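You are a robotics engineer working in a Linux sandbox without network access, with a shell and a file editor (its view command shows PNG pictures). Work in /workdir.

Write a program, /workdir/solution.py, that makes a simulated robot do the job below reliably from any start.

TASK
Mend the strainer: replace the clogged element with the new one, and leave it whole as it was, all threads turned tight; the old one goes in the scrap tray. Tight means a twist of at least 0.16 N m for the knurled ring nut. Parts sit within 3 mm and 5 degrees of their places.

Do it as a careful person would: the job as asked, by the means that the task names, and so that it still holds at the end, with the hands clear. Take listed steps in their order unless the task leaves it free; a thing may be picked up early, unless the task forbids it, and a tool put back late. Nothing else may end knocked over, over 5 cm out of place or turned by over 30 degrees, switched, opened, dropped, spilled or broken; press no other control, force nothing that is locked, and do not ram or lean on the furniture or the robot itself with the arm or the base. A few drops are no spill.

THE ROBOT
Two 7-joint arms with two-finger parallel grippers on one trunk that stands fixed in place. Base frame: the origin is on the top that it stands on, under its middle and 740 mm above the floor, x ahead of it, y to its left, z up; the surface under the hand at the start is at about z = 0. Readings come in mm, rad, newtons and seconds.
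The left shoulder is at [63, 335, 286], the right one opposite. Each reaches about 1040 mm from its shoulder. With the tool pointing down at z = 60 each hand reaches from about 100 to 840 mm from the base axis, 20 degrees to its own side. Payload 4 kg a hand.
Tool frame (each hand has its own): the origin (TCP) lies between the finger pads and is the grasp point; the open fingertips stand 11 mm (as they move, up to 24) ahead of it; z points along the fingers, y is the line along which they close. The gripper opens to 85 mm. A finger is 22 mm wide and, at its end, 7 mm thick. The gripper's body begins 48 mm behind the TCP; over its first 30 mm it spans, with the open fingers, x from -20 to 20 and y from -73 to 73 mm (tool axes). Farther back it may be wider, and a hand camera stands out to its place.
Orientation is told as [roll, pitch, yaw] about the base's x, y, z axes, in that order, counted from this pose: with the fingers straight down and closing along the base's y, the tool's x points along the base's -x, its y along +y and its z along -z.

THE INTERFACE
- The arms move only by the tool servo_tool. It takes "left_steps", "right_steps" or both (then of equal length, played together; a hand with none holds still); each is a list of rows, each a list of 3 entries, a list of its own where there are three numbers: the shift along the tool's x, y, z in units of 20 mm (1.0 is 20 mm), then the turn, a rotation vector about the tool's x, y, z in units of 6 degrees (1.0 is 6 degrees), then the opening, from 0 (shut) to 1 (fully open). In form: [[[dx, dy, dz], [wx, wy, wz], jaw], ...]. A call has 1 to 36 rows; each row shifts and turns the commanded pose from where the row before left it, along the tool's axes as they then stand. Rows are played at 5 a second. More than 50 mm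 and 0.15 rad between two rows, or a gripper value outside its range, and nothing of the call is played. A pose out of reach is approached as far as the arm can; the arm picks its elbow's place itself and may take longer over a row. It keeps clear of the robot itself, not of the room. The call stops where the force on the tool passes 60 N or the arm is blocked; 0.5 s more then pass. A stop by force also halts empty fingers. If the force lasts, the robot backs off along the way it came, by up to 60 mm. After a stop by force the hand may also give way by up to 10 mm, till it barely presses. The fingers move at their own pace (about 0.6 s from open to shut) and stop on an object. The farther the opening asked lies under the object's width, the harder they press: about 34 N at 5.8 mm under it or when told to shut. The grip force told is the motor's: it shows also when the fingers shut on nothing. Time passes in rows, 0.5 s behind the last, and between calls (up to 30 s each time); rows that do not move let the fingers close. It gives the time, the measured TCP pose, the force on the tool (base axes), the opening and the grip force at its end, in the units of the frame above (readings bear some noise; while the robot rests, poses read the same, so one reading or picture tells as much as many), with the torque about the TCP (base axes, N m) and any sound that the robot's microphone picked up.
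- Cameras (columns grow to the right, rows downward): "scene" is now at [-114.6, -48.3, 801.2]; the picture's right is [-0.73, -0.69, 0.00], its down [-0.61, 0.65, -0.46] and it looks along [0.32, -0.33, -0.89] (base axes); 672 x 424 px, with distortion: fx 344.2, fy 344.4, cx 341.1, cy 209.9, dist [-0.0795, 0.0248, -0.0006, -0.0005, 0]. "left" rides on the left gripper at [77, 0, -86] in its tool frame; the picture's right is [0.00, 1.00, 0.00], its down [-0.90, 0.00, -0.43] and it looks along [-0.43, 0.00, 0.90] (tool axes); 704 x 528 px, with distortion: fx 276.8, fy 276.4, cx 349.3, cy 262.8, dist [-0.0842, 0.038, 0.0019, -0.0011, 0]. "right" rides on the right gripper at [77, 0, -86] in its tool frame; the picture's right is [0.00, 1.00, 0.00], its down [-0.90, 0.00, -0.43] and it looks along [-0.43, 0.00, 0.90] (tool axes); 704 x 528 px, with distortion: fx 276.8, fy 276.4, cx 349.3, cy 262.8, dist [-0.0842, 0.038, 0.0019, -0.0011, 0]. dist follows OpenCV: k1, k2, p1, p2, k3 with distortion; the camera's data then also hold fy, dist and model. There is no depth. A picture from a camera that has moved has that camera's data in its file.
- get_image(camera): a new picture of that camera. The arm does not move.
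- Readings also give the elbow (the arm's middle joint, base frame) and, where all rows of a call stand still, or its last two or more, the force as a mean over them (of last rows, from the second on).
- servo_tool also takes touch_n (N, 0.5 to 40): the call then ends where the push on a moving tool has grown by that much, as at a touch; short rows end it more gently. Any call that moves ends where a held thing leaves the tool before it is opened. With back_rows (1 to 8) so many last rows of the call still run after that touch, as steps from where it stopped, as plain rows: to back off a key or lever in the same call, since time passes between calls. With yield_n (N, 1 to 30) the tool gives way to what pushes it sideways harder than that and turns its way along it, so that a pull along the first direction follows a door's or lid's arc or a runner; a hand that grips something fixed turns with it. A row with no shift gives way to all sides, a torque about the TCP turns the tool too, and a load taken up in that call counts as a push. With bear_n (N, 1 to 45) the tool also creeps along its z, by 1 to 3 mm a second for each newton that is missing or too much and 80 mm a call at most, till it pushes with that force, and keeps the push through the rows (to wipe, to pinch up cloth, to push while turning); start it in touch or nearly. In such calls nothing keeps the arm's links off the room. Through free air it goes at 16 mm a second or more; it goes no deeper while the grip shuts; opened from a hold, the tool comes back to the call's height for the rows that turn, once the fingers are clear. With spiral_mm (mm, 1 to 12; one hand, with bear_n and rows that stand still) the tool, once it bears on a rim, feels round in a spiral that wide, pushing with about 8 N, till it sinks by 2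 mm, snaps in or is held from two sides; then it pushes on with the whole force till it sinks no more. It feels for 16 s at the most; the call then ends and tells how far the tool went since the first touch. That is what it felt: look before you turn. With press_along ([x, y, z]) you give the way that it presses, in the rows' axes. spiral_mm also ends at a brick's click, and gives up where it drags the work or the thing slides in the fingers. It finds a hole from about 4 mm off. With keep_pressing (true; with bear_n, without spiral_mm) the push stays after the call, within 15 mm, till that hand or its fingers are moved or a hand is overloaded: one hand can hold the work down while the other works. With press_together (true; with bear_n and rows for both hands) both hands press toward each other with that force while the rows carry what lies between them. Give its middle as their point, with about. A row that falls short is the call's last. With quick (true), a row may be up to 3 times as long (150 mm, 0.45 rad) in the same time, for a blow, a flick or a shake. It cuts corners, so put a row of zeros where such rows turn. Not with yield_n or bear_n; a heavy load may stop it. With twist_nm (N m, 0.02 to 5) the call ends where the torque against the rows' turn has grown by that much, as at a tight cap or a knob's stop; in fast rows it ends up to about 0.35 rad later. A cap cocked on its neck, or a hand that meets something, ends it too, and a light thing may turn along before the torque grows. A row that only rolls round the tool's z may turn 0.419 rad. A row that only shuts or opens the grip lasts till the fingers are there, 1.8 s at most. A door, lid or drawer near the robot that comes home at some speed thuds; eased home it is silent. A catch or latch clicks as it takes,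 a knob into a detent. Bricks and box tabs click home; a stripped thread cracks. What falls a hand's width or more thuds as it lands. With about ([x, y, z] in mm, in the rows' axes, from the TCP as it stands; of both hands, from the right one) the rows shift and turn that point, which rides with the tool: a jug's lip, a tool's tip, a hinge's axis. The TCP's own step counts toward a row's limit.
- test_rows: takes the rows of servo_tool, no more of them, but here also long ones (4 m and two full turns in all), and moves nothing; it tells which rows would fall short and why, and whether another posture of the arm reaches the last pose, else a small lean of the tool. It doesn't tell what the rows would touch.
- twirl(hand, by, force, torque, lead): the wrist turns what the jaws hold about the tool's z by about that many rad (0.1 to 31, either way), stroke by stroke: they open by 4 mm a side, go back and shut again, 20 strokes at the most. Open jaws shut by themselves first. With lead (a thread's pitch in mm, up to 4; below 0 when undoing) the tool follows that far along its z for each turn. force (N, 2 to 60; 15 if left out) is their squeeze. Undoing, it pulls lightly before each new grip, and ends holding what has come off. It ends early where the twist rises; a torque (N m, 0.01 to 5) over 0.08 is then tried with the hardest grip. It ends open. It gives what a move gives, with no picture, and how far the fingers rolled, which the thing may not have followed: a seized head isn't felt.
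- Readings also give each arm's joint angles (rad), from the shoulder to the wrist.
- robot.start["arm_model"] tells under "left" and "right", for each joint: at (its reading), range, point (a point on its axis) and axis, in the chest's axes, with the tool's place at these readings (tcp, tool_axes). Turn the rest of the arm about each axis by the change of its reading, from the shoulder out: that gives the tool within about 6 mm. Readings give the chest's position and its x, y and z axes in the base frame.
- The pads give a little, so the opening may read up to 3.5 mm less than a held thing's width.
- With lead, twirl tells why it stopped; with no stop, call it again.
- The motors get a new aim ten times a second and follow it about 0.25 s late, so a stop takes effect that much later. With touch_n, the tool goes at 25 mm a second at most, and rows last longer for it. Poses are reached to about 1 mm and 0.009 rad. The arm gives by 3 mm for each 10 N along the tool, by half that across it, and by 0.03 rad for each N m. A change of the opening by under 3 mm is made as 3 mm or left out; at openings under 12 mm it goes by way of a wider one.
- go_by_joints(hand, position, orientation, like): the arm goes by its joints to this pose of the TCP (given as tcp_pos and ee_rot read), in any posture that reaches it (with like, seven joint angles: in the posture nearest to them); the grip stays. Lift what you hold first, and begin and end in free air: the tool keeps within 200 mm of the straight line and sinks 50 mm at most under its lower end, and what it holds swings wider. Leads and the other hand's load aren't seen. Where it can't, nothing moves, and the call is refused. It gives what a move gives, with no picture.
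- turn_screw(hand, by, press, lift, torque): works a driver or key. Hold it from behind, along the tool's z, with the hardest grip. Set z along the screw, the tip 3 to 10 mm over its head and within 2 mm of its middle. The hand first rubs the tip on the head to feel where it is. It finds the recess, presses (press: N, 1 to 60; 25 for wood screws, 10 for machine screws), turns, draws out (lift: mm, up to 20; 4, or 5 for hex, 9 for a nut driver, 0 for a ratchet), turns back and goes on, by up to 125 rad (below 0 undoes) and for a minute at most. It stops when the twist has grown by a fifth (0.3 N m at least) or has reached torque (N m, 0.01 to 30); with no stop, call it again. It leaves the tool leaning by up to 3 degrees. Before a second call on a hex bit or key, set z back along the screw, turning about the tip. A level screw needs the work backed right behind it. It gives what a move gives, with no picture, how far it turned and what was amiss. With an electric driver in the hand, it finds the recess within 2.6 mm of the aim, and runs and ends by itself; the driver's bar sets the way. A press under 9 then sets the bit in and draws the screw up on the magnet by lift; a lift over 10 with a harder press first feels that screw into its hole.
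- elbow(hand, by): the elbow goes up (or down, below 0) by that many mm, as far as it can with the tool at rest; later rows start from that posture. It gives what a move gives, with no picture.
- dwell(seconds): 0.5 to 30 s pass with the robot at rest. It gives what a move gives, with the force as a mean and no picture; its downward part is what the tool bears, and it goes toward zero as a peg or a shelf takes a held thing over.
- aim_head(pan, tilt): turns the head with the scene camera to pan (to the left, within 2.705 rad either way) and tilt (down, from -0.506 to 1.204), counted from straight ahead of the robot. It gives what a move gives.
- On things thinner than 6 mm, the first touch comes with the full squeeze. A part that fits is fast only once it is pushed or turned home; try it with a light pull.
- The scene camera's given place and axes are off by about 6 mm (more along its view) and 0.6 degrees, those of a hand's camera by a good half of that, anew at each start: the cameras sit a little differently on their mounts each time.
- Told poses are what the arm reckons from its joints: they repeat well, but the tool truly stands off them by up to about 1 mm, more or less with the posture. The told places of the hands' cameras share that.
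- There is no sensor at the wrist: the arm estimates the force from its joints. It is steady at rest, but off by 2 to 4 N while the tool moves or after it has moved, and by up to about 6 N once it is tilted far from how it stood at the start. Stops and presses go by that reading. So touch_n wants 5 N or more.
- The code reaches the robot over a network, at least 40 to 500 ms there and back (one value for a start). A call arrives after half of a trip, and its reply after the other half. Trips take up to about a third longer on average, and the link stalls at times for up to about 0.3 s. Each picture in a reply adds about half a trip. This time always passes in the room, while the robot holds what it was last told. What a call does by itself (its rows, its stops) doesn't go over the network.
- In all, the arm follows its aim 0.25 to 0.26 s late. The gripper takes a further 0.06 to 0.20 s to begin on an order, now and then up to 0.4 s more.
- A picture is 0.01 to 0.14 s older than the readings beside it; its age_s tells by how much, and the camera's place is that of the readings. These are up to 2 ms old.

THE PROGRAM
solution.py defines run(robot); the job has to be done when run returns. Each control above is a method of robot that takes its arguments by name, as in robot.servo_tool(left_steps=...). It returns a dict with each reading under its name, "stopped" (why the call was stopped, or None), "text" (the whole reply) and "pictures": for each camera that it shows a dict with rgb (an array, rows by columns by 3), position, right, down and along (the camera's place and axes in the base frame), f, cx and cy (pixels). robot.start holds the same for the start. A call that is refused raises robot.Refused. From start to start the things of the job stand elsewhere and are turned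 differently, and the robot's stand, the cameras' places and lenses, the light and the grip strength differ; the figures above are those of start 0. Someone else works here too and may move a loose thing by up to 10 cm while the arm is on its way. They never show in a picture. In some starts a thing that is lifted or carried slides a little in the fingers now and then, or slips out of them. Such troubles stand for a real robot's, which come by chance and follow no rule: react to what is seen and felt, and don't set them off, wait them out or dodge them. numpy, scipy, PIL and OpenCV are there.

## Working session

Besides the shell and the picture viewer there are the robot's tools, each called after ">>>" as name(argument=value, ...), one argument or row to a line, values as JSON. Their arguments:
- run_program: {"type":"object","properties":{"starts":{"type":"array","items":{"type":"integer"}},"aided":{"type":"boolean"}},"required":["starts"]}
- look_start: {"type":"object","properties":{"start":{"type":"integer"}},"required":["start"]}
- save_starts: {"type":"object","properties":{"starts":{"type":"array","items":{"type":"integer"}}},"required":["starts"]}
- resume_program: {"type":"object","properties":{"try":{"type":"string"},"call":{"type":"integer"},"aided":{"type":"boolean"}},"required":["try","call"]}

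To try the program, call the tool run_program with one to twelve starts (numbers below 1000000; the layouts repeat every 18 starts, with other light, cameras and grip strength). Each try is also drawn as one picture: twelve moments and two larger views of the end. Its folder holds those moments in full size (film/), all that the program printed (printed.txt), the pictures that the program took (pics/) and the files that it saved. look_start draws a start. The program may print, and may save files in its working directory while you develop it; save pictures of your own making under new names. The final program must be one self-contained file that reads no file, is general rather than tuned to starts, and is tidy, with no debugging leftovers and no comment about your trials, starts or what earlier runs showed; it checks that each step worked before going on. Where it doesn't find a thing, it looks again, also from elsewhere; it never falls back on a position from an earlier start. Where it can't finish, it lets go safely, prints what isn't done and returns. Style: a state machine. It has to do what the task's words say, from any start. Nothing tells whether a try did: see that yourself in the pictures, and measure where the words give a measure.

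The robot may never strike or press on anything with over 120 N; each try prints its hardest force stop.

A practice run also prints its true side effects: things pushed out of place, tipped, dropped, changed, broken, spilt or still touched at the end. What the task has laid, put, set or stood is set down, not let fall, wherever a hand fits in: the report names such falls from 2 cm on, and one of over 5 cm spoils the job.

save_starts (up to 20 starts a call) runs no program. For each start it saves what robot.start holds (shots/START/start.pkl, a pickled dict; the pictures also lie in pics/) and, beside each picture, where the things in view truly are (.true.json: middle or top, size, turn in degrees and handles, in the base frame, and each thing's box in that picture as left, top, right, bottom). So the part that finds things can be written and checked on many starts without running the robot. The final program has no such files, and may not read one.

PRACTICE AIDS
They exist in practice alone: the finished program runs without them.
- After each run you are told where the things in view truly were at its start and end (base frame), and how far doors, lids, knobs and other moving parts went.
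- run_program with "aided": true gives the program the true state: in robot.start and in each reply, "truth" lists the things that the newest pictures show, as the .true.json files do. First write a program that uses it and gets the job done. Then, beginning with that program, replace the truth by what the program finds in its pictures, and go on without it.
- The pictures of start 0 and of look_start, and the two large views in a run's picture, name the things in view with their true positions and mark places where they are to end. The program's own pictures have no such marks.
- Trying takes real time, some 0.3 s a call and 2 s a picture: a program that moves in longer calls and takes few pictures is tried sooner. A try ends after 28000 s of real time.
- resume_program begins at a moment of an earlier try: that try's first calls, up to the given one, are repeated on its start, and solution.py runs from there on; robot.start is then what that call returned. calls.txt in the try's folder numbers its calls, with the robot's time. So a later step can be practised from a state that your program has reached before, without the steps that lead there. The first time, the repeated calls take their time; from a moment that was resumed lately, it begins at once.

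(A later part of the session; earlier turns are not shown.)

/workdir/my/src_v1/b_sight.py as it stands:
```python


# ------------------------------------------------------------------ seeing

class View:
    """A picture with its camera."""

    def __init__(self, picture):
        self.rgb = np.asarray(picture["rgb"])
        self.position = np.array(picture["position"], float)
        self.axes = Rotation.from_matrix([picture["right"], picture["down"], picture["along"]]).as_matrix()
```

```bash
cd /workdir && cat src/c_motion.py
```

```text
# ------------------------------------------------------------------ moving

def tool_axes(poses):
    """The tool's axes, as columns, at poses (..., 5)."""
    c, s = np.cos(poses[..., 3]), np.sin(poses[..., 3])
    cp, sp = np.cos(poses[..., 4]), np.sin(poses[..., 4])
    return np.stack([np.stack([-c * cp, -s * cp, sp], -1), np.stack([-s, c, 0 * c], -1),
                     np.stack([-c * sp, -s * sp, -cp], -1)], -1)


def raised(pose, by):
    return pose + np.array([0, 0, by, 0, 0])


def hand_spheres(opening):
    """Spheres (x, y, z, radius) that cover the hand, in the tool frame; the fingertips come first."""
    half = opening / 2
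    finger = [(0, half + 3, 12, 10), (0, half + 8, -12, 14), (0, half + 13, -38, 18), (0, 46, -66, 24)]
    fingers = [(x, side * y, z, r) for x, y, z, r in finger for side in (-1, 1)]
    trunk = [(0, 0, -85, 40), (0, 0, -130, 44), (0, 0, -175, 46), (0, 0, -220, 46), (0, 0, -265, 48),
             (0, 0, -310, 52), (83, 0, -97, 32), (45, 25, -185, 28), (45, -25, -185, 28)]
    return np.array(fingers + trunk, float)


# A part in the hand: spheres that cover it and the point that it will rest on, both in the tool
# frame; the hand's pitch for setting it down; and its lie then, counted from the hand's yaw.
Load = namedtuple("Load", "part spheres foot pitch lie")


class Arm:
    """One arm: its readings, its room to move, and its moves."""

    TWISTS = np.linspace(0.25, 6.03, 25)    # yaws, from the hand's bearing, that the wrist can take

    def __init__(self, robot, side, bench):
        self.robot, self.side, self.bench = robot, side, bench
        self.base = np.add(robot.start["arm_model"][side]["point"][0][:2], robot.start["chest position"][:2])
        bench.solids[side + " column"] = post_solid(self.base, 50, 345)
        self.read(robot.start)
        self.aim = self.position, self.axes         # the pose that the robot was last told
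        self.opening = min(self.width, 85)
        self.held = None                            # a Load
        yaw = math.atan2(-self.axes[0, 1], self.axes[1, 1])
        bearing = self.polar(np.array([*self.position, 0, 0]))[1]
        self.pose = np.array([*self.position, bearing + (yaw - bearing) % math.tau, math.asin(self.axes[2, 0])])

    def read(self, reply):
        reading = lambda name: np.array(reply[f"{self.side}_{name}"], float)
        self.position, self.force, self.torque = reading("tcp_pos"), reading("wrist_force"), reading("ft_torque")
        self.axes = Rotation.from_euler("xyz", reading("ee_rot")).as_matrix() * [-1, 1, -1]
        self.width, self.elbow = float(reading("grip_width")), reading("elbow")

    def balls(self):
        """Spheres (x, y, z, radius) that cover the arm as it stands, in the base frame."""
        hand = np.vstack([hand_spheres(self.width), *([self.held.spheres] if self.held else [])])
        hand[:, :3] = self.position + hand[:, :3] @ self.axes.T
        joints = np.array([[*self.base, SHOULDER_Z, 55], [*self.elbow, 55],
                           [*(self.position - HAND_LENGTH * self.axes[:, 2]), 50]])
        return np.vstack([hand, *np.linspace(joints[:-1], joints[1:], 8)])

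    # Poses counted round the arm's own column: radius, bearing, height, twist, pitch.

    def polar(self, poses):
        x, y, z, yaw, pitch = np.moveaxis(poses, -1, 0)
        bearing = np.arctan2(y - self.base[1], x - self.base[0])
        return np.stack([np.hypot(x - self.base[0], y - self.base[1]), bearing, z, yaw - bearing, pitch], -1)

    def unpolar(self, poses):
        radius, bearing, z, twist, pitch = np.moveaxis(poses, -1, 0)
        return np.stack([self.base[0] + radius * np.cos(bearing), self.base[1] + radius * np.sin(bearing),
                         z, twist + bearing, pitch], -1)

    def poses_at(self, points, pitches, twists=TWISTS):
        """Every pose at these points with these pitches, as (points, pitches, twists, 5)."""
        points = np.reshape(points, (-1, 1, 1, 3))
        poses = np.zeros((len(points), len(pitches), len(twists), 5))
        poses[..., :3], poses[..., 4] = points, np.reshape(pitches, (-1, 1))
        poses[..., 3] = self.polar(poses)[..., 1] + twists
        return poses

    def room(self, poses, empty=False):
        """The room that hand, load and forearm have at each pose; below 0 if blocked or out of reach."""
        if poses.size > 20000:
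            lots = np.array_split(poses.reshape(-1, 5), poses.size // 10000)
            return np.concatenate([self.room(lot, empty) for lot in lots]).reshape(poses.shape[:-1])
        load = self.held.spheres if self.held and not empty else np.zeros((0, 4))
        spheres = np.vstack([load, hand_spheres(OPEN if empty else max(self.opening, self.width))])
        axes = tool_axes(poses)
        centres = poses[..., None, :3] + spheres[:, :3] @ np.swapaxes(axes, -1, -2)
        hand = (self.bench.distance(centres) - spheres[:, 3]).min(-1)
        top = (centres[..., 2] - spheres[:, 3])[..., len(load) + 4:].min(-1)

        wrist = poses[..., :3] - HAND_LENGTH * axes[..., 2]
        outward = wrist[..., :2] - self.base
        out, up = np.linalg.norm(outward, axis=-1), wrist[..., 2] - SHOULDER_Z
        span = np.hypot(out, up)
        bend = np.arccos(np.clip((span ** 2 + FOREARM ** 2 - UPPER_ARM ** 2) / (2 * span * FOREARM), -1, 1))
        slope = np.arctan2(up, out) - bend
        forearm = np.concatenate([outward * (np.cos(slope) / out)[..., None], np.sin(slope)[..., None]], -1)
        with self.bench.without("mast", self.side + " column"):
            sleeve = self.bench.distance(wrist[..., None, :] - forearm[..., None, :] * [[80], [160]]).min(-1) - 48
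        wrist_bend = np.arccos(np.clip((forearm * axes[..., 2]).sum(-1), -1, 1))
        reach = np.min([span - 250, 724 - span, out - 150, 100 * (2.0 - wrist_bend)], 0)
        return np.min([hand, top, sleeve, 2 * reach], 0)

    def rows(self, poses):
        position, axes = self.aim
        rows = []
        for pose in poses:
            turn = Rotation.from_matrix(axes.T @ tool_axes(pose)).as_rotvec() / math.radians(6)
            rows.append([(axes.T @ (pose[:3] - position) / 20).tolist(), turn.tolist(), self.opening / 85])
            position, axes = pose[:3], tool_axes(pose)
        return rows

    def can(self, poses):
        """Whether the robot says that it would follow these poses."""
        reply = self.robot.test_rows(**{self.side + "_steps": self.rows(poses)})
        return "every row is in reach" in reply["text"]

    def play(self, poses, **options):
        """Go through the poses, one a row. Returns why the arm stopped early, or None."""
        for first in range(0, len(poses), 36):
            part = np.array(poses[first:first + 36])
            reply = self.robot.servo_tool(**{self.side + "_steps": self.rows(part)}, **options)
            self.read(reply)
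            fell_short = not reply["stopped"] and "bear_n" not in options and self.misfit(part[-1]) > 15
            stopped = "it fell short" if fell_short else reply["stopped"]
            self.pose = self.reached(part) if stopped else part[-1]
            self.aim = self.pose[:3], tool_axes(self.pose)
            if fell_short or "bear_n" in options or "measured" in (stopped or ""):
                self.aim = self.position, self.axes
                self.pose = np.array([*self.position, *self.pose[3:]])
            if self.has_dropped():
                raise Setback(f"the {self.held.part.label} has left the {self.side} hand")
            if stopped:
                return stopped
        return None

    def has_dropped(self):
        return self.held is not None and self.width < self.held.part.width - 8

    def misfit(self, poses):
        """How far the readings are from each of these poses."""
        return (np.linalg.norm(poses[..., :3] - self.position, axis=-1)
                + 100 * np.linalg.norm(tool_axes(poses) - self.axes, axis=(-2, -1)))

    def reached(self, poses):
        """The pose on the way through these poses that the readings fit best."""
        way = np.linspace(np.vstack([self.pose, poses[:-1]]), poses, 40).reshape(-1, 5)
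        return way[self.misfit(way).argmin()]

    def trim(self):
        """In free air the readings tell where the robot aims: draw the reckoned aim toward them."""
        position, axes = self.aim
        shift = self.position - position
        turn = Rotation.from_matrix(axes.T @ self.axes).as_rotvec()
        share = lambda off, play: max(0.25, 1 - play / max(np.linalg.norm(off), 1e-9))
        self.aim = (position + share(shift, 1.5) * shift,
                    axes @ Rotation.from_rotvec(share(turn, 0.012) * turn).as_matrix())

    def mind_elbow(self):
        """Raise the elbow if it has swung far out to a side, or toward something."""
        wrist = self.position - HAND_LENGTH * self.axes[:, 2]
        aside = abs(to_local(self.elbow, [*self.base, self.polar(np.array([*wrist, 0, 0]))[1]])[1])
        with self.bench.without("mast", "left column", "right column"):
            gap = self.bench.distance(np.linspace(self.elbow, wrist, 5)[:-1]).min()
        if aside > (150 if gap > 130 else 60):
            self.read(self.robot.elbow(hand=self.side, by=200))

    def line(self, goal, step=15, **options):
        """A straight move."""
        gap = goal - self.pose
        count = math.ceil(max(np.linalg.norm(gap[:3]) / step, np.linalg.norm(gap[3:]) / 0.12, 1))
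        return self.play(np.linspace(self.pose, goal, count + 1)[1:], **options)

    def roll(self, yaw, step=0.24, **options):
        """Turn the upright hand on the spot."""
        count = math.ceil(max(abs(yaw - self.pose[3]) / step, 1))
        return self.play(np.linspace(self.pose, [*self.pose[:3], yaw, 0], count + 1), **options)

    def jaws(self, opening):
        if opening > self.width:
            self.held = None
        self.opening = opening
        self.read(self.robot.servo_tool(**{self.side + "_steps": [[[0, 0, 0], [0, 0, 0], opening / 85]]}))
        return self.width

    def touch(self, goal):
        """Creep toward the goal. True once something has been met twice at the same place."""
        met = None
        for _ in range(5):
            if not self.line(goal, step=2.5, touch_n=6):
                return False
            if met is not None and np.linalg.norm(self.position - met) < 1.5:
                break
            met = self.position
        return True

    def routes(self, goal):
        """Clear ways to the goal, best first, each as its start, two waypoints and end in polar form."""
        start, end = self.polar(self.pose), self.polar(goal)
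        least = min(8, *(self.room(np.array([self.pose, goal])) - 2))
        scale = np.array([1, 1 / max(start[0], end[0]), 1, 1 / 600, 1 / 900])

        def judge(ways):
            ways[:, 1:3, 2] = np.maximum(ways[:, 1:3, 2], min(start[2], end[2]))
            ways[:, 1:3, 3] = np.clip(ways[:, 1:3, 3], min(start[3], end[3], 0.3), max(start[3], end[3], 6.0))
            poses = self.unpolar(np.concatenate(np.linspace(ways[:, :-1], ways[:, 1:], 16).transpose(2, 1, 0, 3), 1))
            steps = np.linalg.norm(np.diff(poses, axis=1) * [1, 1, 1, 60, 300], axis=-1)
            room = self.room(poses[:, 1:])
            height = (poses[:, 1:, 2] - min(start[2], end[2])) / 30 if self.held else 0
            return (steps * (1 + height + (np.maximum(30 - room, 0) / 8) ** 2)).sum(1) + 1e6 * (room.min(1) < least)

        ways = [np.linspace(start, end, 4)]
        for height in np.arange(min(start[2], end[2]), 440, 30):
            way = np.array([start, start, end, end])
            way[1:3, 2] = np.maximum(way[1:3, 2], height)
            ways.append(way)
        ways = np.array(ways)
        costs = judge(ways)
        random = np.random.default_rng(0)
        for spread in (150, 150, 100, 60, 30):
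            if costs.argmin() == 0 and self.room(self.unpolar(np.linspace(start, end, 40))).min() > min(least + 20, 25):
                break
            more = ways[np.argsort(costs)[:4]].repeat(20, 0)
            more[:, 1:3] += spread * scale * random.normal(size=(len(more), 2, 5)) * random.random((len(more), 1, 1))
            costs, ways = np.concatenate([costs, judge(more)]), np.concatenate([ways, more])
        clear = [ways[i] for i in np.argsort(costs) if costs[i] < 1e6]
        return clear[:1] + clear[len(clear) // 4::len(clear) // 4 + 1]

    def travel(self, goal, then=()):
        """Go to the goal by a clear way, provided that the poses in then can follow. False if none is found."""
        for way in self.routes(goal):
            coarse = self.unpolar(np.concatenate([np.linspace(a, b, 10)[1:] for a, b in zip(way, way[1:])]))
            if not self.can([*coarse, *then]):
                continue
            fine = np.concatenate([way[:1]] + [np.linspace(a, b, 50)[1:] for a, b in zip(way, way[1:])])
            gaps = np.diff(self.unpolar(fine), axis=0)
            pace = np.maximum(np.linalg.norm(gaps[:, :3], axis=1) / (20 if self.held else 35),
                              np.linalg.norm(gaps[:, 3:], axis=1) / 0.12)
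            clock = np.concatenate([[0], np.cumsum(pace + 1e-9)])
            ticks = np.linspace(0, clock[-1], math.ceil(clock[-1]) + 1)[1:]
            poses = self.unpolar(np.stack([np.interp(ticks, clock, c) for c in fine.T], -1))
            for leg in np.array_split(poses, len(poses) // 7 + 1):
                stopped = self.play(leg)
                if stopped:
                    raise Setback(f"the {self.side} arm was stopped on its way: {stopped}")
                self.mind_elbow()
            self.trim()
            return True
        return False

    def approaches(self, poses, rise=RISE, empty=False):
        """Rank poses for work. Returns the poses, the poses to come from, and their merit (-inf if blocked)."""
        poses = np.stack([poses, poses])
        overs = raised(poses, rise)
        overs[1, ..., :3] = poses[1, ..., :3] - rise / np.cos(poses[1, ..., 4:]) * tool_axes(poses[1])[..., 2]
        room = self.room(np.linspace(poses, overs, 3), empty).min(0)
        merit = np.minimum(room, 25) - 25 * abs(poses[..., 4])
        return poses, overs, np.where(room > 2, merit, -np.inf)

    def approach(self, poses, rise=RISE, target=None, penalty=0):
        """Travel to a place over the best of these poses at the target. Returns that pose, or None."""
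        with self.bench.without(target):
            poses, overs, merit = self.approaches(poses, rise)
        merit = merit - penalty - abs(self.polar(poses)[..., 3] - self.polar(self.pose)[3])
        poses, overs, merit = poses.reshape(-1, 5), overs.reshape(-1, 5), merit.ravel()
        for _ in range(14):
            best = merit.argmax()
            if merit[best] == -np.inf:
                break
            if self.travel(overs[best], then=[poses[best]]):
                return poses[best]
            alike = np.linalg.norm((overs - overs[best]) / [25, 25, 25, 0.3, 0.1], axis=1) < 1
            merit = np.where(alike, -np.inf, merit)
        return None

    def rest(self):
        """Take the hand out of the other arm's way."""
        twist = np.clip(self.polar(self.pose)[3], 0.5, 5.8)
        goal = self.unpolar(np.array([*REST[self.side], twist, 0]))
        if np.linalg.norm(goal[:3] - self.pose[:3]) > 5 and not self.travel(goal):
            raise Setback(f"the {self.side} arm finds no way to its rest")

    def sweep(self):
        """The best range of yaw, up to half a turn, through which the upright hand can roll where it is.

        Past the wrist's own range the elbow has to swing out, which only a narrow range is worth.
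        """
        poses = self.pose + np.outer(np.arange(-31, 32) * 0.1, [0, 0, 0, 1, 0])
        room, here = self.room(poses), len(poses) // 2
        excess = np.maximum(abs(self.polar(poses)[:, 3] - math.pi) - np.ptp(self.TWISTS) / 2, 0)
        ends = []
        for side in (-1, 1):
            end = here
            while abs(end - here) < here and room[end + side] > 2 and excess[end + side] < 0.5:
                end += side
            while end != here and not self.can(np.linspace(self.pose, poses[end], 8)[1:]):
                end -= side
            ends.append(end)
        spans = [slice(low, high + 1) for low, high in itertools.combinations(range(ends[0], ends[1] + 1), 2)
                 if 5 <= high - low <= here]
        if not spans:
            raise Setback("the hand has no room to roll over the strainer")
        yaws = poses[max(spans, key=lambda span: 4 * math.log(np.ptp(poses[span, 3])) - 3 * excess[span].max()
                         + min(*room[span], 20) / 20), 3]
        return yaws[0] + 0.03, yaws[-1] - 0.03
```

```bash
cd /workdir && cat src/e_job.py
```

```text
# ------------------------------------------------------------------ the job

class State(enum.Enum):
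    SURVEY = "look over the bench"
    LOCATE = "locate the strainer"
    UNSCREW = "undo the ring nut"
    LIFT_DOME = "take off the dome and the ring nut"
    PULL_OLD = "take out the clogged element"
    FIT_NEW = "fit the new element"
    FIT_DOME = "put back the dome and the ring nut"
    TIGHTEN = "tighten the ring nut"
    FIND_TRAY = "find the scrap tray"
    SCRAP_OLD = "put the clogged element in the scrap tray"
    CLEAR = "take the hands away"
    DONE = "done"


class Job:
    """The state machine. Each state is a method that may be run again, and returns the next state."""

    PITCHES = np.radians([0, 10, -10, 20, -20, 30, -30])
    TRAY_SPOTS = grid(np.linspace(-36, 36, 5), np.linspace(-16, 16, 3), [TRAY_FLOOR])
    VISITS = 7

    def __init__(self, robot):
        self.robot, self.bench = robot, Bench()
        self.left, self.right = Arm(robot, "left", self.bench), Arm(robot, "right", self.bench)
        self.arms = self.left, self.right
        self.scout = Scout(robot, self.bench, self.left, self.right)
        self.stack = [OLD, DOME]        # what is on the strainer, from the bottom up
        self.undone = 0.0               # how far the ring nut is turned back from tight
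        self.tray_pitch = 0.0           # the lean at which the right hand reaches into the tray
        self.last_seen = {}             # where to begin the search for a lost part

    def run(self):
        state, visits = State.SURVEY, Counter()
        while state is not State.DONE:
            visits[state] += 1
            if visits[state] > self.VISITS:
                return self.give_up(state)
            try:
                self.recover()
                state = getattr(self, state.name.lower())()
            except (Setback, self.robot.Refused) as trouble:
                print(f"Setback while trying to {state.value}: {trouble}.")
        print("The strainer is mended, and the clogged element is in the scrap tray.")

    def recover(self):
        """Bring a hand that has lost its load, or has been left low down, back into free air."""
        for arm in self.arms:
            lost = arm.held.part if arm.has_dropped() else None
            at_strainer = self.scout.plate is not None and np.linalg.norm(arm.pose[:2] - self.scout.plate[:2]) < 40
            if lost:
                self.last_seen[lost] = arm.pose[:2]
                arm.jaws(OPEN)
            if not arm.held and arm.pose[2] < (150 if lost or at_strainer else 80):
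                arm.jaws(OPEN)
                arm.line(raised(arm.pose, 165 - arm.pose[2]), touch_n=25)
            if lost and at_strainer and arm is self.left:
                below = self.stack_top()
                top = self.feel_top()
                if top > below + 2.5:
                    self.stack.append(lost)
                self.scout.note_top(max(top, below) if lost in self.stack else below)

    def give_up(self, state):
        for arm in self.arms:
            for step in (self.recover, lambda: arm.held and self.park(arm, arm, [0]), arm.rest):
                with contextlib.suppress(Setback, self.robot.Refused):
                    step()
        steps = list(State)
        print("Not done: " + "; ".join(step.value for step in steps[steps.index(state):-2] or [state]) + ".")

    # Handling parts on the bench.

    def find(self, part):
        return self.scout.find(part, self.last_seen.get(part, self.scout.plate))

    def grip(self, arm, part, foot):
        """Shut the fingers on the part whose foot is at this point."""
        if abs(arm.jaws(0) - part.width) > 4:
            arm.jaws(OPEN)
            return False
        spine = foot + np.outer(np.linspace(part.radius - part.hang, part.grip, 3), [0, 0, 1])
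        local = lambda points: (points - arm.pose[:3]) @ tool_axes(arm.pose)
        spheres = np.column_stack([local(spine), np.full(3, part.radius + 2)])
        arm.held = Load(part, spheres, local(foot), arm.pose[4], None)
        self.scout.note(part, None)
        return True

    def pick(self, arm, part, pitches):
        """Pick a part off the bench. False if this arm cannot get at it."""
        scout, pose = self.scout, None
        for _ in range(8):
            if pose is None:
                poses = arm.poses_at([*self.find(part).xy, part.grip], pitches)
                with self.bench.without(part.label):
                    if arm.approaches(poses, empty=True)[2].max() == -np.inf:
                        return False
                scout.ready(arm)
                arm.jaws(OPEN)
                pose = arm.approach(poses, target=part.label)
                if pose is None:
                    return False
            self.last_seen[part] = pose[:2]
            scout.note(part, None)
            if not scout.see_part(part, scout.look(arm.side), pose, 150):
                pose = None
                continue
            shift = np.array([*(scout.places[part].xy - pose[:2]), 0, 0, 0])
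            if np.linalg.norm(shift) > 15:
                pose = None
                continue
            pose, over = pose + shift, arm.pose + shift
            arm.line(over)
            arm.trim()
            if np.linalg.norm(shift) > 4:
                continue
            if not arm.line(pose, step=5, touch_n=12):
                scout.see_part(part, scout.look(arm.side), pose, 30)
                if np.linalg.norm(scout.places[part].xy - pose[:2]) < 5:
                    self.grip(arm, part, pose[:3] * [1, 1, 0])
            arm.line(over, step=8)
            if arm.held:
                return True
        raise Setback(f"the {part.label} could not be gripped")

    def carry_poses(self, arm, spots):
        """Every pose at which the held part would rest on one of these spots."""
        poses = arm.poses_at(spots, [arm.held.pitch])
        poses[..., :3] -= tool_axes(poses) @ arm.held.foot
        return poses

    def set_down(self, arm, pose):
        """From over the pose, set the held part down and let go."""
        load, over = arm.held, arm.pose
        if not arm.touch(pose + (pose - over) * 10 / RISE) or arm.position[2] > pose[2] + 22:
            arm.line(over)
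            raise Setback(f"the {load.part.label} did not come to rest")
        foot = arm.pose[:3] + tool_axes(arm.pose) @ load.foot
        self.last_seen[load.part] = foot[:2]
        self.scout.note(load.part, Place(foot[:2], None))
        arm.jaws(load.part.width + 24)
        arm.line(over, step=10)

    def park(self, arm, taker, pitches):
        """Stand the held part on a free spot from which the taker can pick it at each of these pitches."""
        part, plate = arm.held.part, self.scout.plate
        spots = self.bench.spots(20, plate, 380, margin=70)
        free = self.bench.distance(spots + [0, 0, 5]) - part.radius
        spots, free = spots[free > 35], free[free > 35]
        merit = taker.approaches(taker.poses_at(spots + [0, 0, part.grip], pitches, Arm.TWISTS[::2]), empty=True)[2]
        cost = np.linalg.norm(spots[:, :2] - plate[:2], axis=1) / 12 - np.minimum(free, 70) / 5
        cost -= np.sort(merit.max(0), -1)[..., -2:].mean(-1).min(1)
        best = np.argsort(cost)[:60]
        pose = arm.approach(self.carry_poses(arm, spots[best]), penalty=cost[best, None, None])
        if pose is None:
            raise Setback(f"there is no free spot for the {part.label}")
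        self.set_down(arm, pose)

    def take(self, taker, part, pitches):
        """Get the part into the taker's hand at one of these pitches, if need be by way of a better spot."""
        for _ in range(4):
            for arm in self.arms:
                if arm.held and not (arm is taker and arm.held.pitch in pitches):
                    self.park(arm, taker, pitches)
            if taker.held or self.pick(taker, part, pitches):
                return
            if not any(self.pick(arm, part, self.PITCHES) for arm in sorted(self.arms, key=lambda arm: arm is taker)):
                break
        raise Setback(f"neither hand can get at the {part.label}")

    # Work on the strainer.

    def stack_top(self):
        return self.stack[-1].seat + self.stack[-1].height if self.stack else SPIGOT_TOP

    def over_strainer(self, height, rise):
        """Bring the upright left hand over the strainer. Returns the pose at that height."""
        arm = self.left
        self.scout.make_way(arm)
        pose = arm.approach(arm.poses_at([*self.scout.plate[:2], height], [0]), rise, "strainer")
        if pose is None:
            raise Setback("the left hand finds no way to the strainer")
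        arm.line(arm.pose)
        arm.trim()
        return pose

    def feel_top(self):
        """The height of whatever is topmost on the strainer, felt with the shut fingertips."""
        arm = self.left
        lowest = SPIGOT_TOP + 25 + SHUT_TIPS
        pose = self.over_strainer(lowest, max(self.scout.top, DOME.seat + DOME.height) + 45 - lowest)
        over = arm.pose
        arm.jaws(0)
        top = arm.position[2] - SHUT_TIPS if arm.touch(pose) else SPIGOT_TOP
        arm.line(over)
        arm.jaws(OPEN)
        return top

    def take_off(self):
        """Lift the topmost part off the strainer. False if it is held fast."""
        arm, part = self.left, self.stack[-1]
        arm.jaws(OPEN)
        foot = np.array([*self.scout.plate[:2], self.scout.top - part.height])
        pose = self.over_strainer(foot[2] + part.grip, 55)
        if arm.line(pose, step=5, touch_n=12) or not self.grip(arm, part, foot):
            raise Setback(f"the fingers have not got the {part.label}")
        self.stack.pop()
        if arm.line(raised(pose, 15), step=3, touch_n=15 if part is DOME else 40):
            arm.line(pose)
            arm.jaws(OPEN)
            self.stack.append(part)
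            return False
        self.scout.note_top(self.stack_top())
        arm.line(raised(pose, max(self.scout.top + part.hang + 17 - foot[2], 15)), step=8)
        return True

    def mount(self, part):
        """Seat the held part on the strainer and let go. If it finds no seat, it stays in the hand."""
        arm = self.left
        pose = self.over_strainer(part.seat - arm.held.foot @ tool_axes(arm.pose)[2], self.scout.top - part.seat + part.hang + 24)
        over = arm.pose
        arm.line(raised(pose, 30), step=5, touch_n=8)
        arm.touch(raised(pose, -5))
        if arm.position[2] > pose[2] + 2.5 and not arm.play([arm.pose] * 3, bear_n=8, spiral_mm=4):
            arm.line(np.array([*arm.pose[:2], *over[2:]]), step=8)
            return
        arm.jaws(OPEN)
        self.stack.append(part)
        self.scout.note_top(self.stack_top() + max(arm.pose[2] - pose[2], 0))
        arm.line(np.array([*pose[:2], self.scout.top + 45, *pose[3:]]), step=10)

    def fit(self, part):
        """Mount the held part and feel that it is seated. If it is not, put it back on the bench."""
        if part not in self.stack:
            self.mount(part)
        if part in self.stack:
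            top, seated = self.feel_top(), self.stack_top()
            self.scout.note_top(top)
            if abs(top - seated) < 2.5:
                return
            if top < seated:
                self.stack.pop()
                self.scout.note_top(self.stack_top())
            else:
                self.take_off()
        if self.left.held:
            self.park(self.left, self.left, [0])
        raise Setback(f"the {part.label} did not find its seat")

    @contextlib.contextmanager
    def at_ring(self):
        """Have the open fingers round the ring nut for a while. Gives the pose there and the yaws for strokes."""
        arm = self.left
        arm.jaws(OPEN)
        pose = self.over_strainer(RING_GRIP_Z, 80)
        if arm.line(pose, step=5, touch_n=12):
            raise Setback("the fingers met something on their way to the ring nut")
        arm.trim()
        try:
            with self.bench.without("strainer"):
                low, high = arm.sweep()
            yield pose, low, high
        finally:
            arm.jaws(OPEN)
            arm.roll(pose[3])
            arm.line(raised(pose, 80))

    def grip_ring(self, yaw, opening):
        """Roll the open hand toward this yaw and grip the ring nut. Returns the twist read before the grip."""
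        arm = self.left
        arm.roll(yaw)
        arm.mind_elbow()
        arm.trim()
        idle = arm.torque[2]
        if abs(arm.jaws(opening) - RING_WIDTH) > 3:
            raise Setback("the fingers have not got the ring nut")
        return idle

    def turn_ring(self, yaw, **options):
        """Roll the gripping hand to this yaw, and keep count. Returns why it stopped early, or None."""
        start = self.left.pose[3]
        stopped = self.left.roll(yaw, **options)
        self.undone += self.left.pose[3] - start
        return stopped

    def bears_twist(self, low, high):
        """Turn the ring nut on in small steps. True if it bears the twist of a tight nut all the while."""
        arm = self.left
        idle, twists = self.grip_ring(min(max(arm.pose[3], low + 0.55), high), 0), []
        for yaw in np.linspace(arm.pose[3], max(arm.pose[3] - 0.55, low), 12)[1:]:
            arm.roll(yaw)
            twists.append(arm.torque[2])
            if len(twists) >= 3 and min(twists[-3:]) > idle + 0.55:
                break
        arm.jaws(OPEN)
        return np.mean(twists[-len(twists) // 2:]) - (idle + arm.torque[2]) / 2 > TIGHT

    # The states.

    def survey(self):
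        scout = self.scout
        scout.survey()
        self.left.rest()
        self.right.rest()
        for aim in [None, *Scout.HEAD_AIMS]:
            if aim:
                self.robot.aim_head(pan=aim[0], tilt=aim[1])
            scout.overviews[3:] = [scout.look("scene")]
            if scout.survey():
                self.find(NEW)
                return State.LOCATE
        raise Setback("the strainer, the leaflet or the paper roll is not to be seen")

    def locate(self):
        arm, scout, views, yaws = self.left, self.scout, [], []
        head_view = scout.overviews[3]
        scout.make_way(arm)
        for _ in range(4):
            offsets = grid([-25, 0, 25], [-25, 0, 25], [0])
            poses = arm.poses_at(offsets + [*scout.plate[:2], 160], [0])
            novelty = np.min([abs(np.sin((poses[..., 3] - yaw) / 2)) for yaw in yaws], 0) if yaws else 0
            if arm.approach(poses, 10, penalty=np.linalg.norm(offsets, axis=1)[:, None, None] / 4 - 30 * novelty) is None:
                raise Setback("the left hand finds no way to the strainer")
            yaws.append(arm.pose[3])
            views.append(scout.look("left"))
        scout.locate_plate(views)
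        scout.overviews += views
        with contextlib.suppress(Setback):
            scout.calibrate("scene", head_view)
        for view in [*views, head_view]:
            if scout.see_part(NEW, view, self.find(NEW).xy, 40):
                break
        return State.UNSCREW

    def unscrew(self):
        arm = self.left
        with self.at_ring() as (_, low, high):
            for _ in range(math.ceil(10 * math.tau / (high - low))):
                self.grip_ring(low, 0)
                self.turn_ring(high)
                before = arm.position[2]
                arm.line(raised(arm.pose, 4))
                free = arm.position[2] - before > 2.5 and arm.force[2] > -4
                arm.line(raised(arm.pose, -4))
                if free:
                    return State.LIFT_DOME
                arm.jaws(OPEN)
        raise Setback("the ring nut does not come free")

    def lift_dome(self):
        self.scout.watch()
        if DOME in self.stack and not self.take_off():
            return State.UNSCREW
        if self.left.held:
            self.park(self.left, self.left, [0])
        self.find(DOME)
        return State.PULL_OLD

    def pull_old(self):
        self.scout.watch()
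        if OLD in self.stack and not self.take_off():
            raise Setback("the clogged element is held fast")
        if self.left.held:
            self.park(self.left, self.right, [0, 0.35])
        self.find(OLD)
        return State.FIT_NEW

    def fit_new(self):
        self.scout.watch()
        if NEW not in self.stack:
            self.take(self.left, NEW, [0])
        self.fit(NEW)
        return State.FIT_DOME

    def fit_dome(self):
        self.scout.watch()
        if DOME not in self.stack:
            self.take(self.left, DOME, [0])
        self.fit(DOME)
        return State.TIGHTEN

    def tighten(self):
        arm = self.left
        with self.at_ring() as (pose, low, high):
            for _ in range(math.ceil((max(self.undone, 0) + 3 * math.tau) / (high - low))):
                self.grip_ring(high, RING_WIDTH - 2.5)
                arm.line(raised(arm.pose, -1.5))
                stopped = self.turn_ring(low, step=0.2, twist_nm=0.3)
                arm.jaws(OPEN)
                arm.line(np.array([*pose[:3], *arm.pose[3:]]))
                if (stopped or self.undone < 1) and self.bears_twist(low, high) and self.bears_twist(low, high):
                    return State.FIND_TRAY if self.undone < 2 * math.tau else State.UNSCREW
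        raise Setback("the ring nut does not come tight")

    def find_tray(self):
        arm, scout = self.right, self.scout
        scout.ready(arm)
        behind_leaflet = scout.leaflet[:2] + 300 * heading(scout.leaflet[2])
        if scout.tray is None and not scout.search(scout.see_tray, behind_leaflet):
            raise Setback("the scrap tray is nowhere to be seen")
        self.tray_pitch = self.over_tray(lambda spots: arm.poses_at(spots + [0, 0, OLD.grip], self.PITCHES))[4]
        return State.CLEAR if scout.tray_is_filled(scout.look("right")) else State.SCRAP_OLD

    def scrap_old(self):
        arm, scout = self.right, self.scout
        if not any(arm.held for arm in self.arms) and OLD not in scout.places and self.find_tray() is State.CLEAR:
            return State.CLEAR
        self.take(arm, OLD, [self.tray_pitch])
        self.set_down(arm, self.over_tray(lambda spots: self.carry_poses(arm, spots)))
        arm.jaws(OPEN)
        if not scout.tray_is_filled(scout.look("right")):
            scout.note(OLD, None)
            raise Setback("the clogged element is not in the tray")
        return State.CLEAR

    def over_tray(self, poses_for):
        """Bring the right hand over the tray, at one of the poses for spots in it. Returns that pose."""
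        arm, scout = self.right, self.scout
        scout.make_way(arm)
        off_middle = np.linalg.norm(self.TRAY_SPOTS[:, :2], axis=1)[:, None, None] / 8
        for _ in range(4):
            tray = scout.tray
            pose = arm.approach(poses_for(to_base(self.TRAY_SPOTS, tray)), penalty=off_middle)
            if pose is None:
                raise Setback("the right hand finds no way to the scrap tray")
            scout.see_tray(scout.look("right"))
            if np.linalg.norm(scout.tray[:2] - tray[:2]) < 8:
                return pose
        raise Setback("the scrap tray is not where it was seen")

    def clear(self):
        self.right.rest()
        self.left.rest()
        return State.DONE


def run(robot):
    Job(robot).run()
```

```bash
cd /workdir && cat src/b_sight.py
```

```text
# ------------------------------------------------------------------ the bench

def beyond(a, b):
    """Distance from a solid, given the signed distances along two directions at right angles."""
    return np.hypot(np.maximum(a, 0), np.maximum(b, 0)) + np.minimum(np.maximum(a, b), 0)


def post_solid(place, radius, top):
    return lambda p: beyond(np.hypot(p[..., 0] - place[0], p[..., 1] - place[1]) - radius, p[..., 2] - top)


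def balls_solid(balls):
    return lambda p: (np.linalg.norm(p[..., None, :] - balls[:, :3], axis=-1) - balls[:, 3]).min(-1)


def rod_solid(start, end, radius):
    along = np.subtract(end, start)

    def distance(points):
        share = np.clip((points - start) @ along / (along @ along), 0, 1)
        return np.linalg.norm(points - start - share[..., None] * along, axis=-1) - radius
    return distance


def wall_solid(bench):
    return lambda p: BENCH[1] - to_local(p, bench)[1]


def leaflet_solid(place):
    def distance(points):
        (along, back), z = to_local(points, place), points[..., 2]
        face = z * math.sin(LEAFLET_LEAN) - (back + LEAFLET[1]) * math.cos(LEAFLET_LEAN)
        section = np.max([face, abs(back) - LEAFLET[1], back - LEAFLET[1] + z / 8, z - LEAFLET[2]], 0)
        return beyond(abs(along) - LEAFLET[0], section)
    return distance


def tray_solid(place):
    def distance(points):
        along, across = to_local(points, place)
        return beyond(abs(beyond(abs(along) - TRAY[0], abs(across) - TRAY[1])) - 3, points[..., 2] - TRAY[2])
    return distance


class Bench:
    """The bench and what stands on it, as far as it has been seen."""

    def __init__(self):
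        self.solids = {"mast": rod_solid((-5, 0, 100), (-160, 0, 780), 30),
                       "mast foot": post_solid((15, 0), 68, 105), "mast flange": post_solid((-50, 0), 60, 90)}
        self.place = None               # its middle, and the yaw that has the wall on the left

    @contextlib.contextmanager
    def without(self, *names):
        """Leave these things out for a while."""
        left_out = {name: self.solids.pop(name) for name in names if name in self.solids}
        try:
            yield
        finally:
            self.solids = {**left_out, **self.solids}

    def distance(self, points):
        return np.min([solid(points) for solid in self.solids.values()], 0)

    def spots(self, step, around=(0, 0), within=1100, margin=0):
        """A grid of spots on the bench's top, with the yaw 0."""
        offsets = grid(*[np.arange(-(within // step), within // step + 1) * step] * 2, [0])
        spots = offsets[np.linalg.norm(offsets, axis=1) <= within] + [*around[:2], 0.0]
        along, back = to_local(spots, self.place)
        return spots[(abs(along) < BENCH[0] - margin) & (abs(back) < BENCH[1] - margin)]


# ------------------------------------------------------------------ seeing

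def ramp(values, low, high):
    return np.clip((values - low) / (high - low), 0, 1)


class View:
    """A picture, with its colours counted from those of the bench's wood."""

    def __init__(self, picture, offset, arms):
        self.axes = Rotation.from_matrix([picture["right"], picture["down"], picture["along"]]).as_matrix()
        self.told, self.offset = np.array(picture["position"], float), offset
        self.arms = balls_solid(arms[np.linalg.norm(arms[:, :3] - self.told, axis=1) > arms[:, 3] + 10])
        self.focal, self.centre = np.array([picture["f"], picture["fy"]]), np.array([picture["cx"], picture["cy"]])
        lens = np.array([[picture["f"], 0, picture["cx"]], [0, picture["fy"], picture["cy"]], [0, 0, 1]])
        rgb = cv2.undistort(np.asarray(picture["rgb"], np.float32), lens, np.array(picture["dist"], float))
        red, green, blue = cv2.split(np.log(cv2.GaussianBlur(rgb, (0, 0), 1) + 4))
        colours = np.dstack([red - green, blue - green, (red + green + blue) / 3])
        self.red, self.blue, self.light = cv2.split(colours - self.wood_colour(colours))
        self.cool = self.blue - self.red
        unlike = np.linalg.norm([self.red / 0.045, self.blue / 0.11, np.minimum(self.light + 0.3, 0) / 0.35], axis=0)
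        self.wood = ramp(unlike, 1.5, 0.7)

    @staticmethod
    def wood_colour(colours):
        """The commonest colour among the warm, well lit pixels."""
        pixels = colours[::6, ::6].reshape(-1, 3)
        red, blue, light = pixels.T
        pixels = pixels[(red < 0.35) & (blue > -0.55) & (light > np.percentile(light, 90) - 1.1)]
        colour = np.median(pixels[pixels[:, 0] >= np.percentile(pixels[:, 0], 70)], 0)
        for _ in range(4):
            off = np.hypot(pixels[:, 0] - colour[0], (pixels[:, 1] - colour[1]) / 2)
            colour = np.median(pixels[off <= max(0.035, off.min())], 0)
        return colour

    @property
    def position(self):
        return self.told + self.offset @ self.axes

    def sample(self, image, points):
        """The image's values where the points (N, K, 3) show; NaN outside the picture."""
        seen = ((points - self.position) @ self.axes.T).astype(np.float32)
        pixels = seen[..., :2] / np.maximum(seen[..., 2:], 1e-3) * self.focal + self.centre
        pixels = np.clip(pixels, -9, 9999).astype(np.float32)
        return cv2.remap(image, pixels, None, cv2.INTER_LINEAR, borderValue=np.nan)

    def mask(self, bench):
        """An image that is 0, but NaN wherever an arm or a known thing fills the picture."""
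        height, width = self.light.shape
        cells = (width // 6, height // 6)
        pixels = (grid(np.arange(cells[1]), np.arange(cells[0]))[:, ::-1] + 0.5) * [width, height] / cells
        rays = np.column_stack([(pixels - self.centre) / self.focal, np.ones(len(pixels))]) @ self.axes
        rays /= np.linalg.norm(rays, axis=1, keepdims=True)
        depths, hidden, live = np.full(len(rays), 30.0), np.zeros(len(rays), bool), np.arange(len(rays))
        with bench.without("wall"):
            while len(live):
                points = self.position + rays[live] * depths[live, None]
                gaps = np.minimum(bench.distance(points), self.arms(points))
                hidden[live] = gaps < depths[live] / 80
                depths[live] += np.maximum(gaps, 6)
                live = live[~hidden[live] & (points[:, 2] > 0) & (depths[live] < 1500)]
        hidden = cv2.resize(hidden.reshape(cells[::-1]).astype(np.float32), (width, height))
        return np.where(hidden > 0.3, np.nan, 0).astype(np.float32)


class Outline:
    """The edges by which a thing is known, in layers of (edges, the colour that lies inside them).

    An edge is rows of (point, outward normal, drop): on the side that faces the camera, the
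    outline lies lower by the drop. A round thing has its x turned toward each camera, and may
    have a lid (radius, height) that hides the edges under it.
    """

    def __init__(self, *layers, is_round=False, lid=None):
        self.layers = [(np.vstack(edges), colour) for edges, colour in layers]
        self.is_round, self.lid = is_round, lid
        self.size = max(np.linalg.norm(edges[:, :2], axis=1).max() for edges, _ in self.layers)

    def contrast(self, view, image, edges, places, gap):
        """For each place (x, y, yaw, lift) and edge point: how much more of the colour lies
        inside than outside, and whether the point should be in sight."""
        flat = places[:, :3].copy()
        if self.is_round:
            flat[:, 2] = np.arctan2(view.position[1] - places[:, 1], view.position[0] - places[:, 0])
        points, normals = to_base(edges[:, :3], flat), to_base(edges[:, 3:6], flat * [0, 0, 1])
        sight = view.position - points
        points[..., 2] += places[:, 3:] - edges[:, 6] * ((sight * normals).sum(-1) > 0)
        step = normals * np.maximum(gap, 1.5 * np.linalg.norm(sight, axis=-1, keepdims=True) / view.focal[0])
        contrast = np.clip(view.sample(image, points - step) - view.sample(image, points + step), -1, 1)
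        in_sight = np.ones(contrast.shape, bool)
        if self.lid:
            under = self.lid[1] - points[..., 2:]
            passing = points[..., :2] + sight[..., :2] * under / sight[..., 2:] - places[:, None, :2]
            in_sight = (under[..., 0] < 1) | (np.linalg.norm(passing, axis=-1) > self.lid[0] + 1)
        return np.where(in_sight, contrast, np.nan), in_sight

    def fit(self, views, bench, places, gap, with_lift=False):
        """The best of these places (x, y, yaw), about a gap apart, refined. Returns it and its match, up to 1."""
        masks = [view.mask(bench) for view in views]
        layers = [(view, (colour(view) + mask).astype(np.float32), edges)
                  for view, mask in zip(views, masks) for edges, colour in self.layers]

        def match(places, gap):
            scores = []
            for some in np.array_split(places, len(places) // 2000 + 1):
                contrast, in_sight = map(np.hstack, zip(*[self.contrast(*layer, some, gap) for layer in layers]))
                needed = 0.7 * in_sight.sum(1) / len(views)
                scores.append(np.nansum(contrast, 1) / np.maximum(np.isfinite(contrast).sum(1), needed))
            return np.concatenate(scores)

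        places = np.column_stack([places, np.zeros(len(places))])
        units = [1, 1, 0 if self.is_round else 1 / self.size, 3 if with_lift else 0]
        moves = grid(*[np.unique([-unit, 0, unit]) for unit in units])
        moves = moves[np.argsort(abs(moves).sum(1))]
        scores, found = match(places, gap), []
        while len(found) < 3 and (not found or scores.max() > found[0][1] / 2):
            place = places[scores.argmax()]
            scores[np.linalg.norm(places[:, :2] - place[:2], axis=1) < 3 * gap] = -np.inf
            for step in gap / 2.0 ** np.arange(1, 6):
                for _ in range(8):
                    best = match(place + step * moves, 2 * step).argmax()
                    place = place + step * moves[best]
                    if best == 0:
                        break
            found.append((place, match(place[None], gap)[0]))
        return max(found, key=lambda pair: pair[1])


def edge(start, end, normal, drop=0, count=12):
    share = (np.arange(count)[:, None] + 0.5) / count
    return np.column_stack([np.add(start, share * np.subtract(end, start)), np.tile([*normal, drop], (count, 1))])


def arc(radius, top, drop=0, reach=math.pi, outward=1, count=24):
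    normals = np.column_stack([heading(((np.arange(count) + 0.5) / count * 2 - 1) * reach), np.zeros(count)])
    return np.column_stack([radius * normals + [0, 0, top], outward * normals, np.full(count, drop)])


def flanks(radius, top):
    return [edge((0, side * radius, 0), (0, side * radius, top), (0, side, 0), count=8) for side in (-1, 1)]


def box(x, y, top, drop, count=12):
    return [edges for side in (-1, 1) for edges in (
        edge((side * x, -0.9 * y, top), (side * x, 0.9 * y, top), (side, 0, 0), drop, count),
        edge((-0.9 * x, side * y, top), (0.9 * x, side * y, top), (0, side, 0), drop, count))]


def leaflet_edges():
    up = np.array([0, math.sin(LEAFLET_LEAN), math.cos(LEAFLET_LEAN)])
    foot, wide = np.array([0, -LEAFLET[1], 0]), np.array([LEAFLET[0], 0, 0])
    head = foot + up * LEAFLET[2] / up[2]
    return [edge(foot - wide, foot + wide, -up), edge(head - wide, head + wide, up),
            edge(foot - wide, head - wide, (-1, 0, 0)), edge(foot + wide, head + wide, (1, 0, 0))]


def element_outline(pleats):
    """A standing element: dark as a whole, with a grey cap over pleats of the given colour."""
    radius = NEW.radius
    return Outline(([arc(radius, CAP_Z, CAP_Z, count=16), *flanks(radius, CAP_Z)], lambda view: -view.light / 0.6),
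                   ([arc(radius, CAP_Z)], lambda view: view.cool / 0.3),
                   ([arc(radius, 0, 0, 1.5, count=8), *flanks(radius, CAP_Z - 8)], pleats),
                   is_round=True, lid=(radius, CAP_Z))


BENCH_OUTLINE = Outline((box(*BENCH, 0, 0, 20), lambda view: view.wood))
LEAFLET_OUTLINE = Outline((leaflet_edges(), lambda view: ramp(view.cool, 0.04, 0.2)))
ROLL_OUTLINE = Outline(([arc(ROLL_RADIUS, ROLL_HEIGHT, ROLL_HEIGHT), *flanks(ROLL_RADIUS, ROLL_HEIGHT)],
                        lambda view: ramp(view.cool, 0.02, 0.1) * ramp(view.light, -0.7, -0.3)), is_round=True)
PLATE_OUTLINE = Outline((box(*PLATE, PLATE[2], 24), lambda view: np.clip(view.cool, 0, 1)))
TRAY_OUTLINE = Outline((box(*TRAY, TRAY[2]), lambda view: ramp(view.red, 0.2, 0.8)))
RING_OUTLINE = Outline(([arc(28.7, RING_HEIGHT, RING_HEIGHT, 1.7), arc(21.5, RING_HEIGHT, 0, 1.5, -1)],
                        lambda view: ramp(view.blue, -0.05, -0.4)), is_round=True)
STANDING = {NEW: element_outline(lambda view: -view.blue / 0.25 - view.red / 0.2),
            OLD: element_outline(lambda view: view.red / 0.15 + view.blue / 0.6), DOME: RING_OUTLINE}
```

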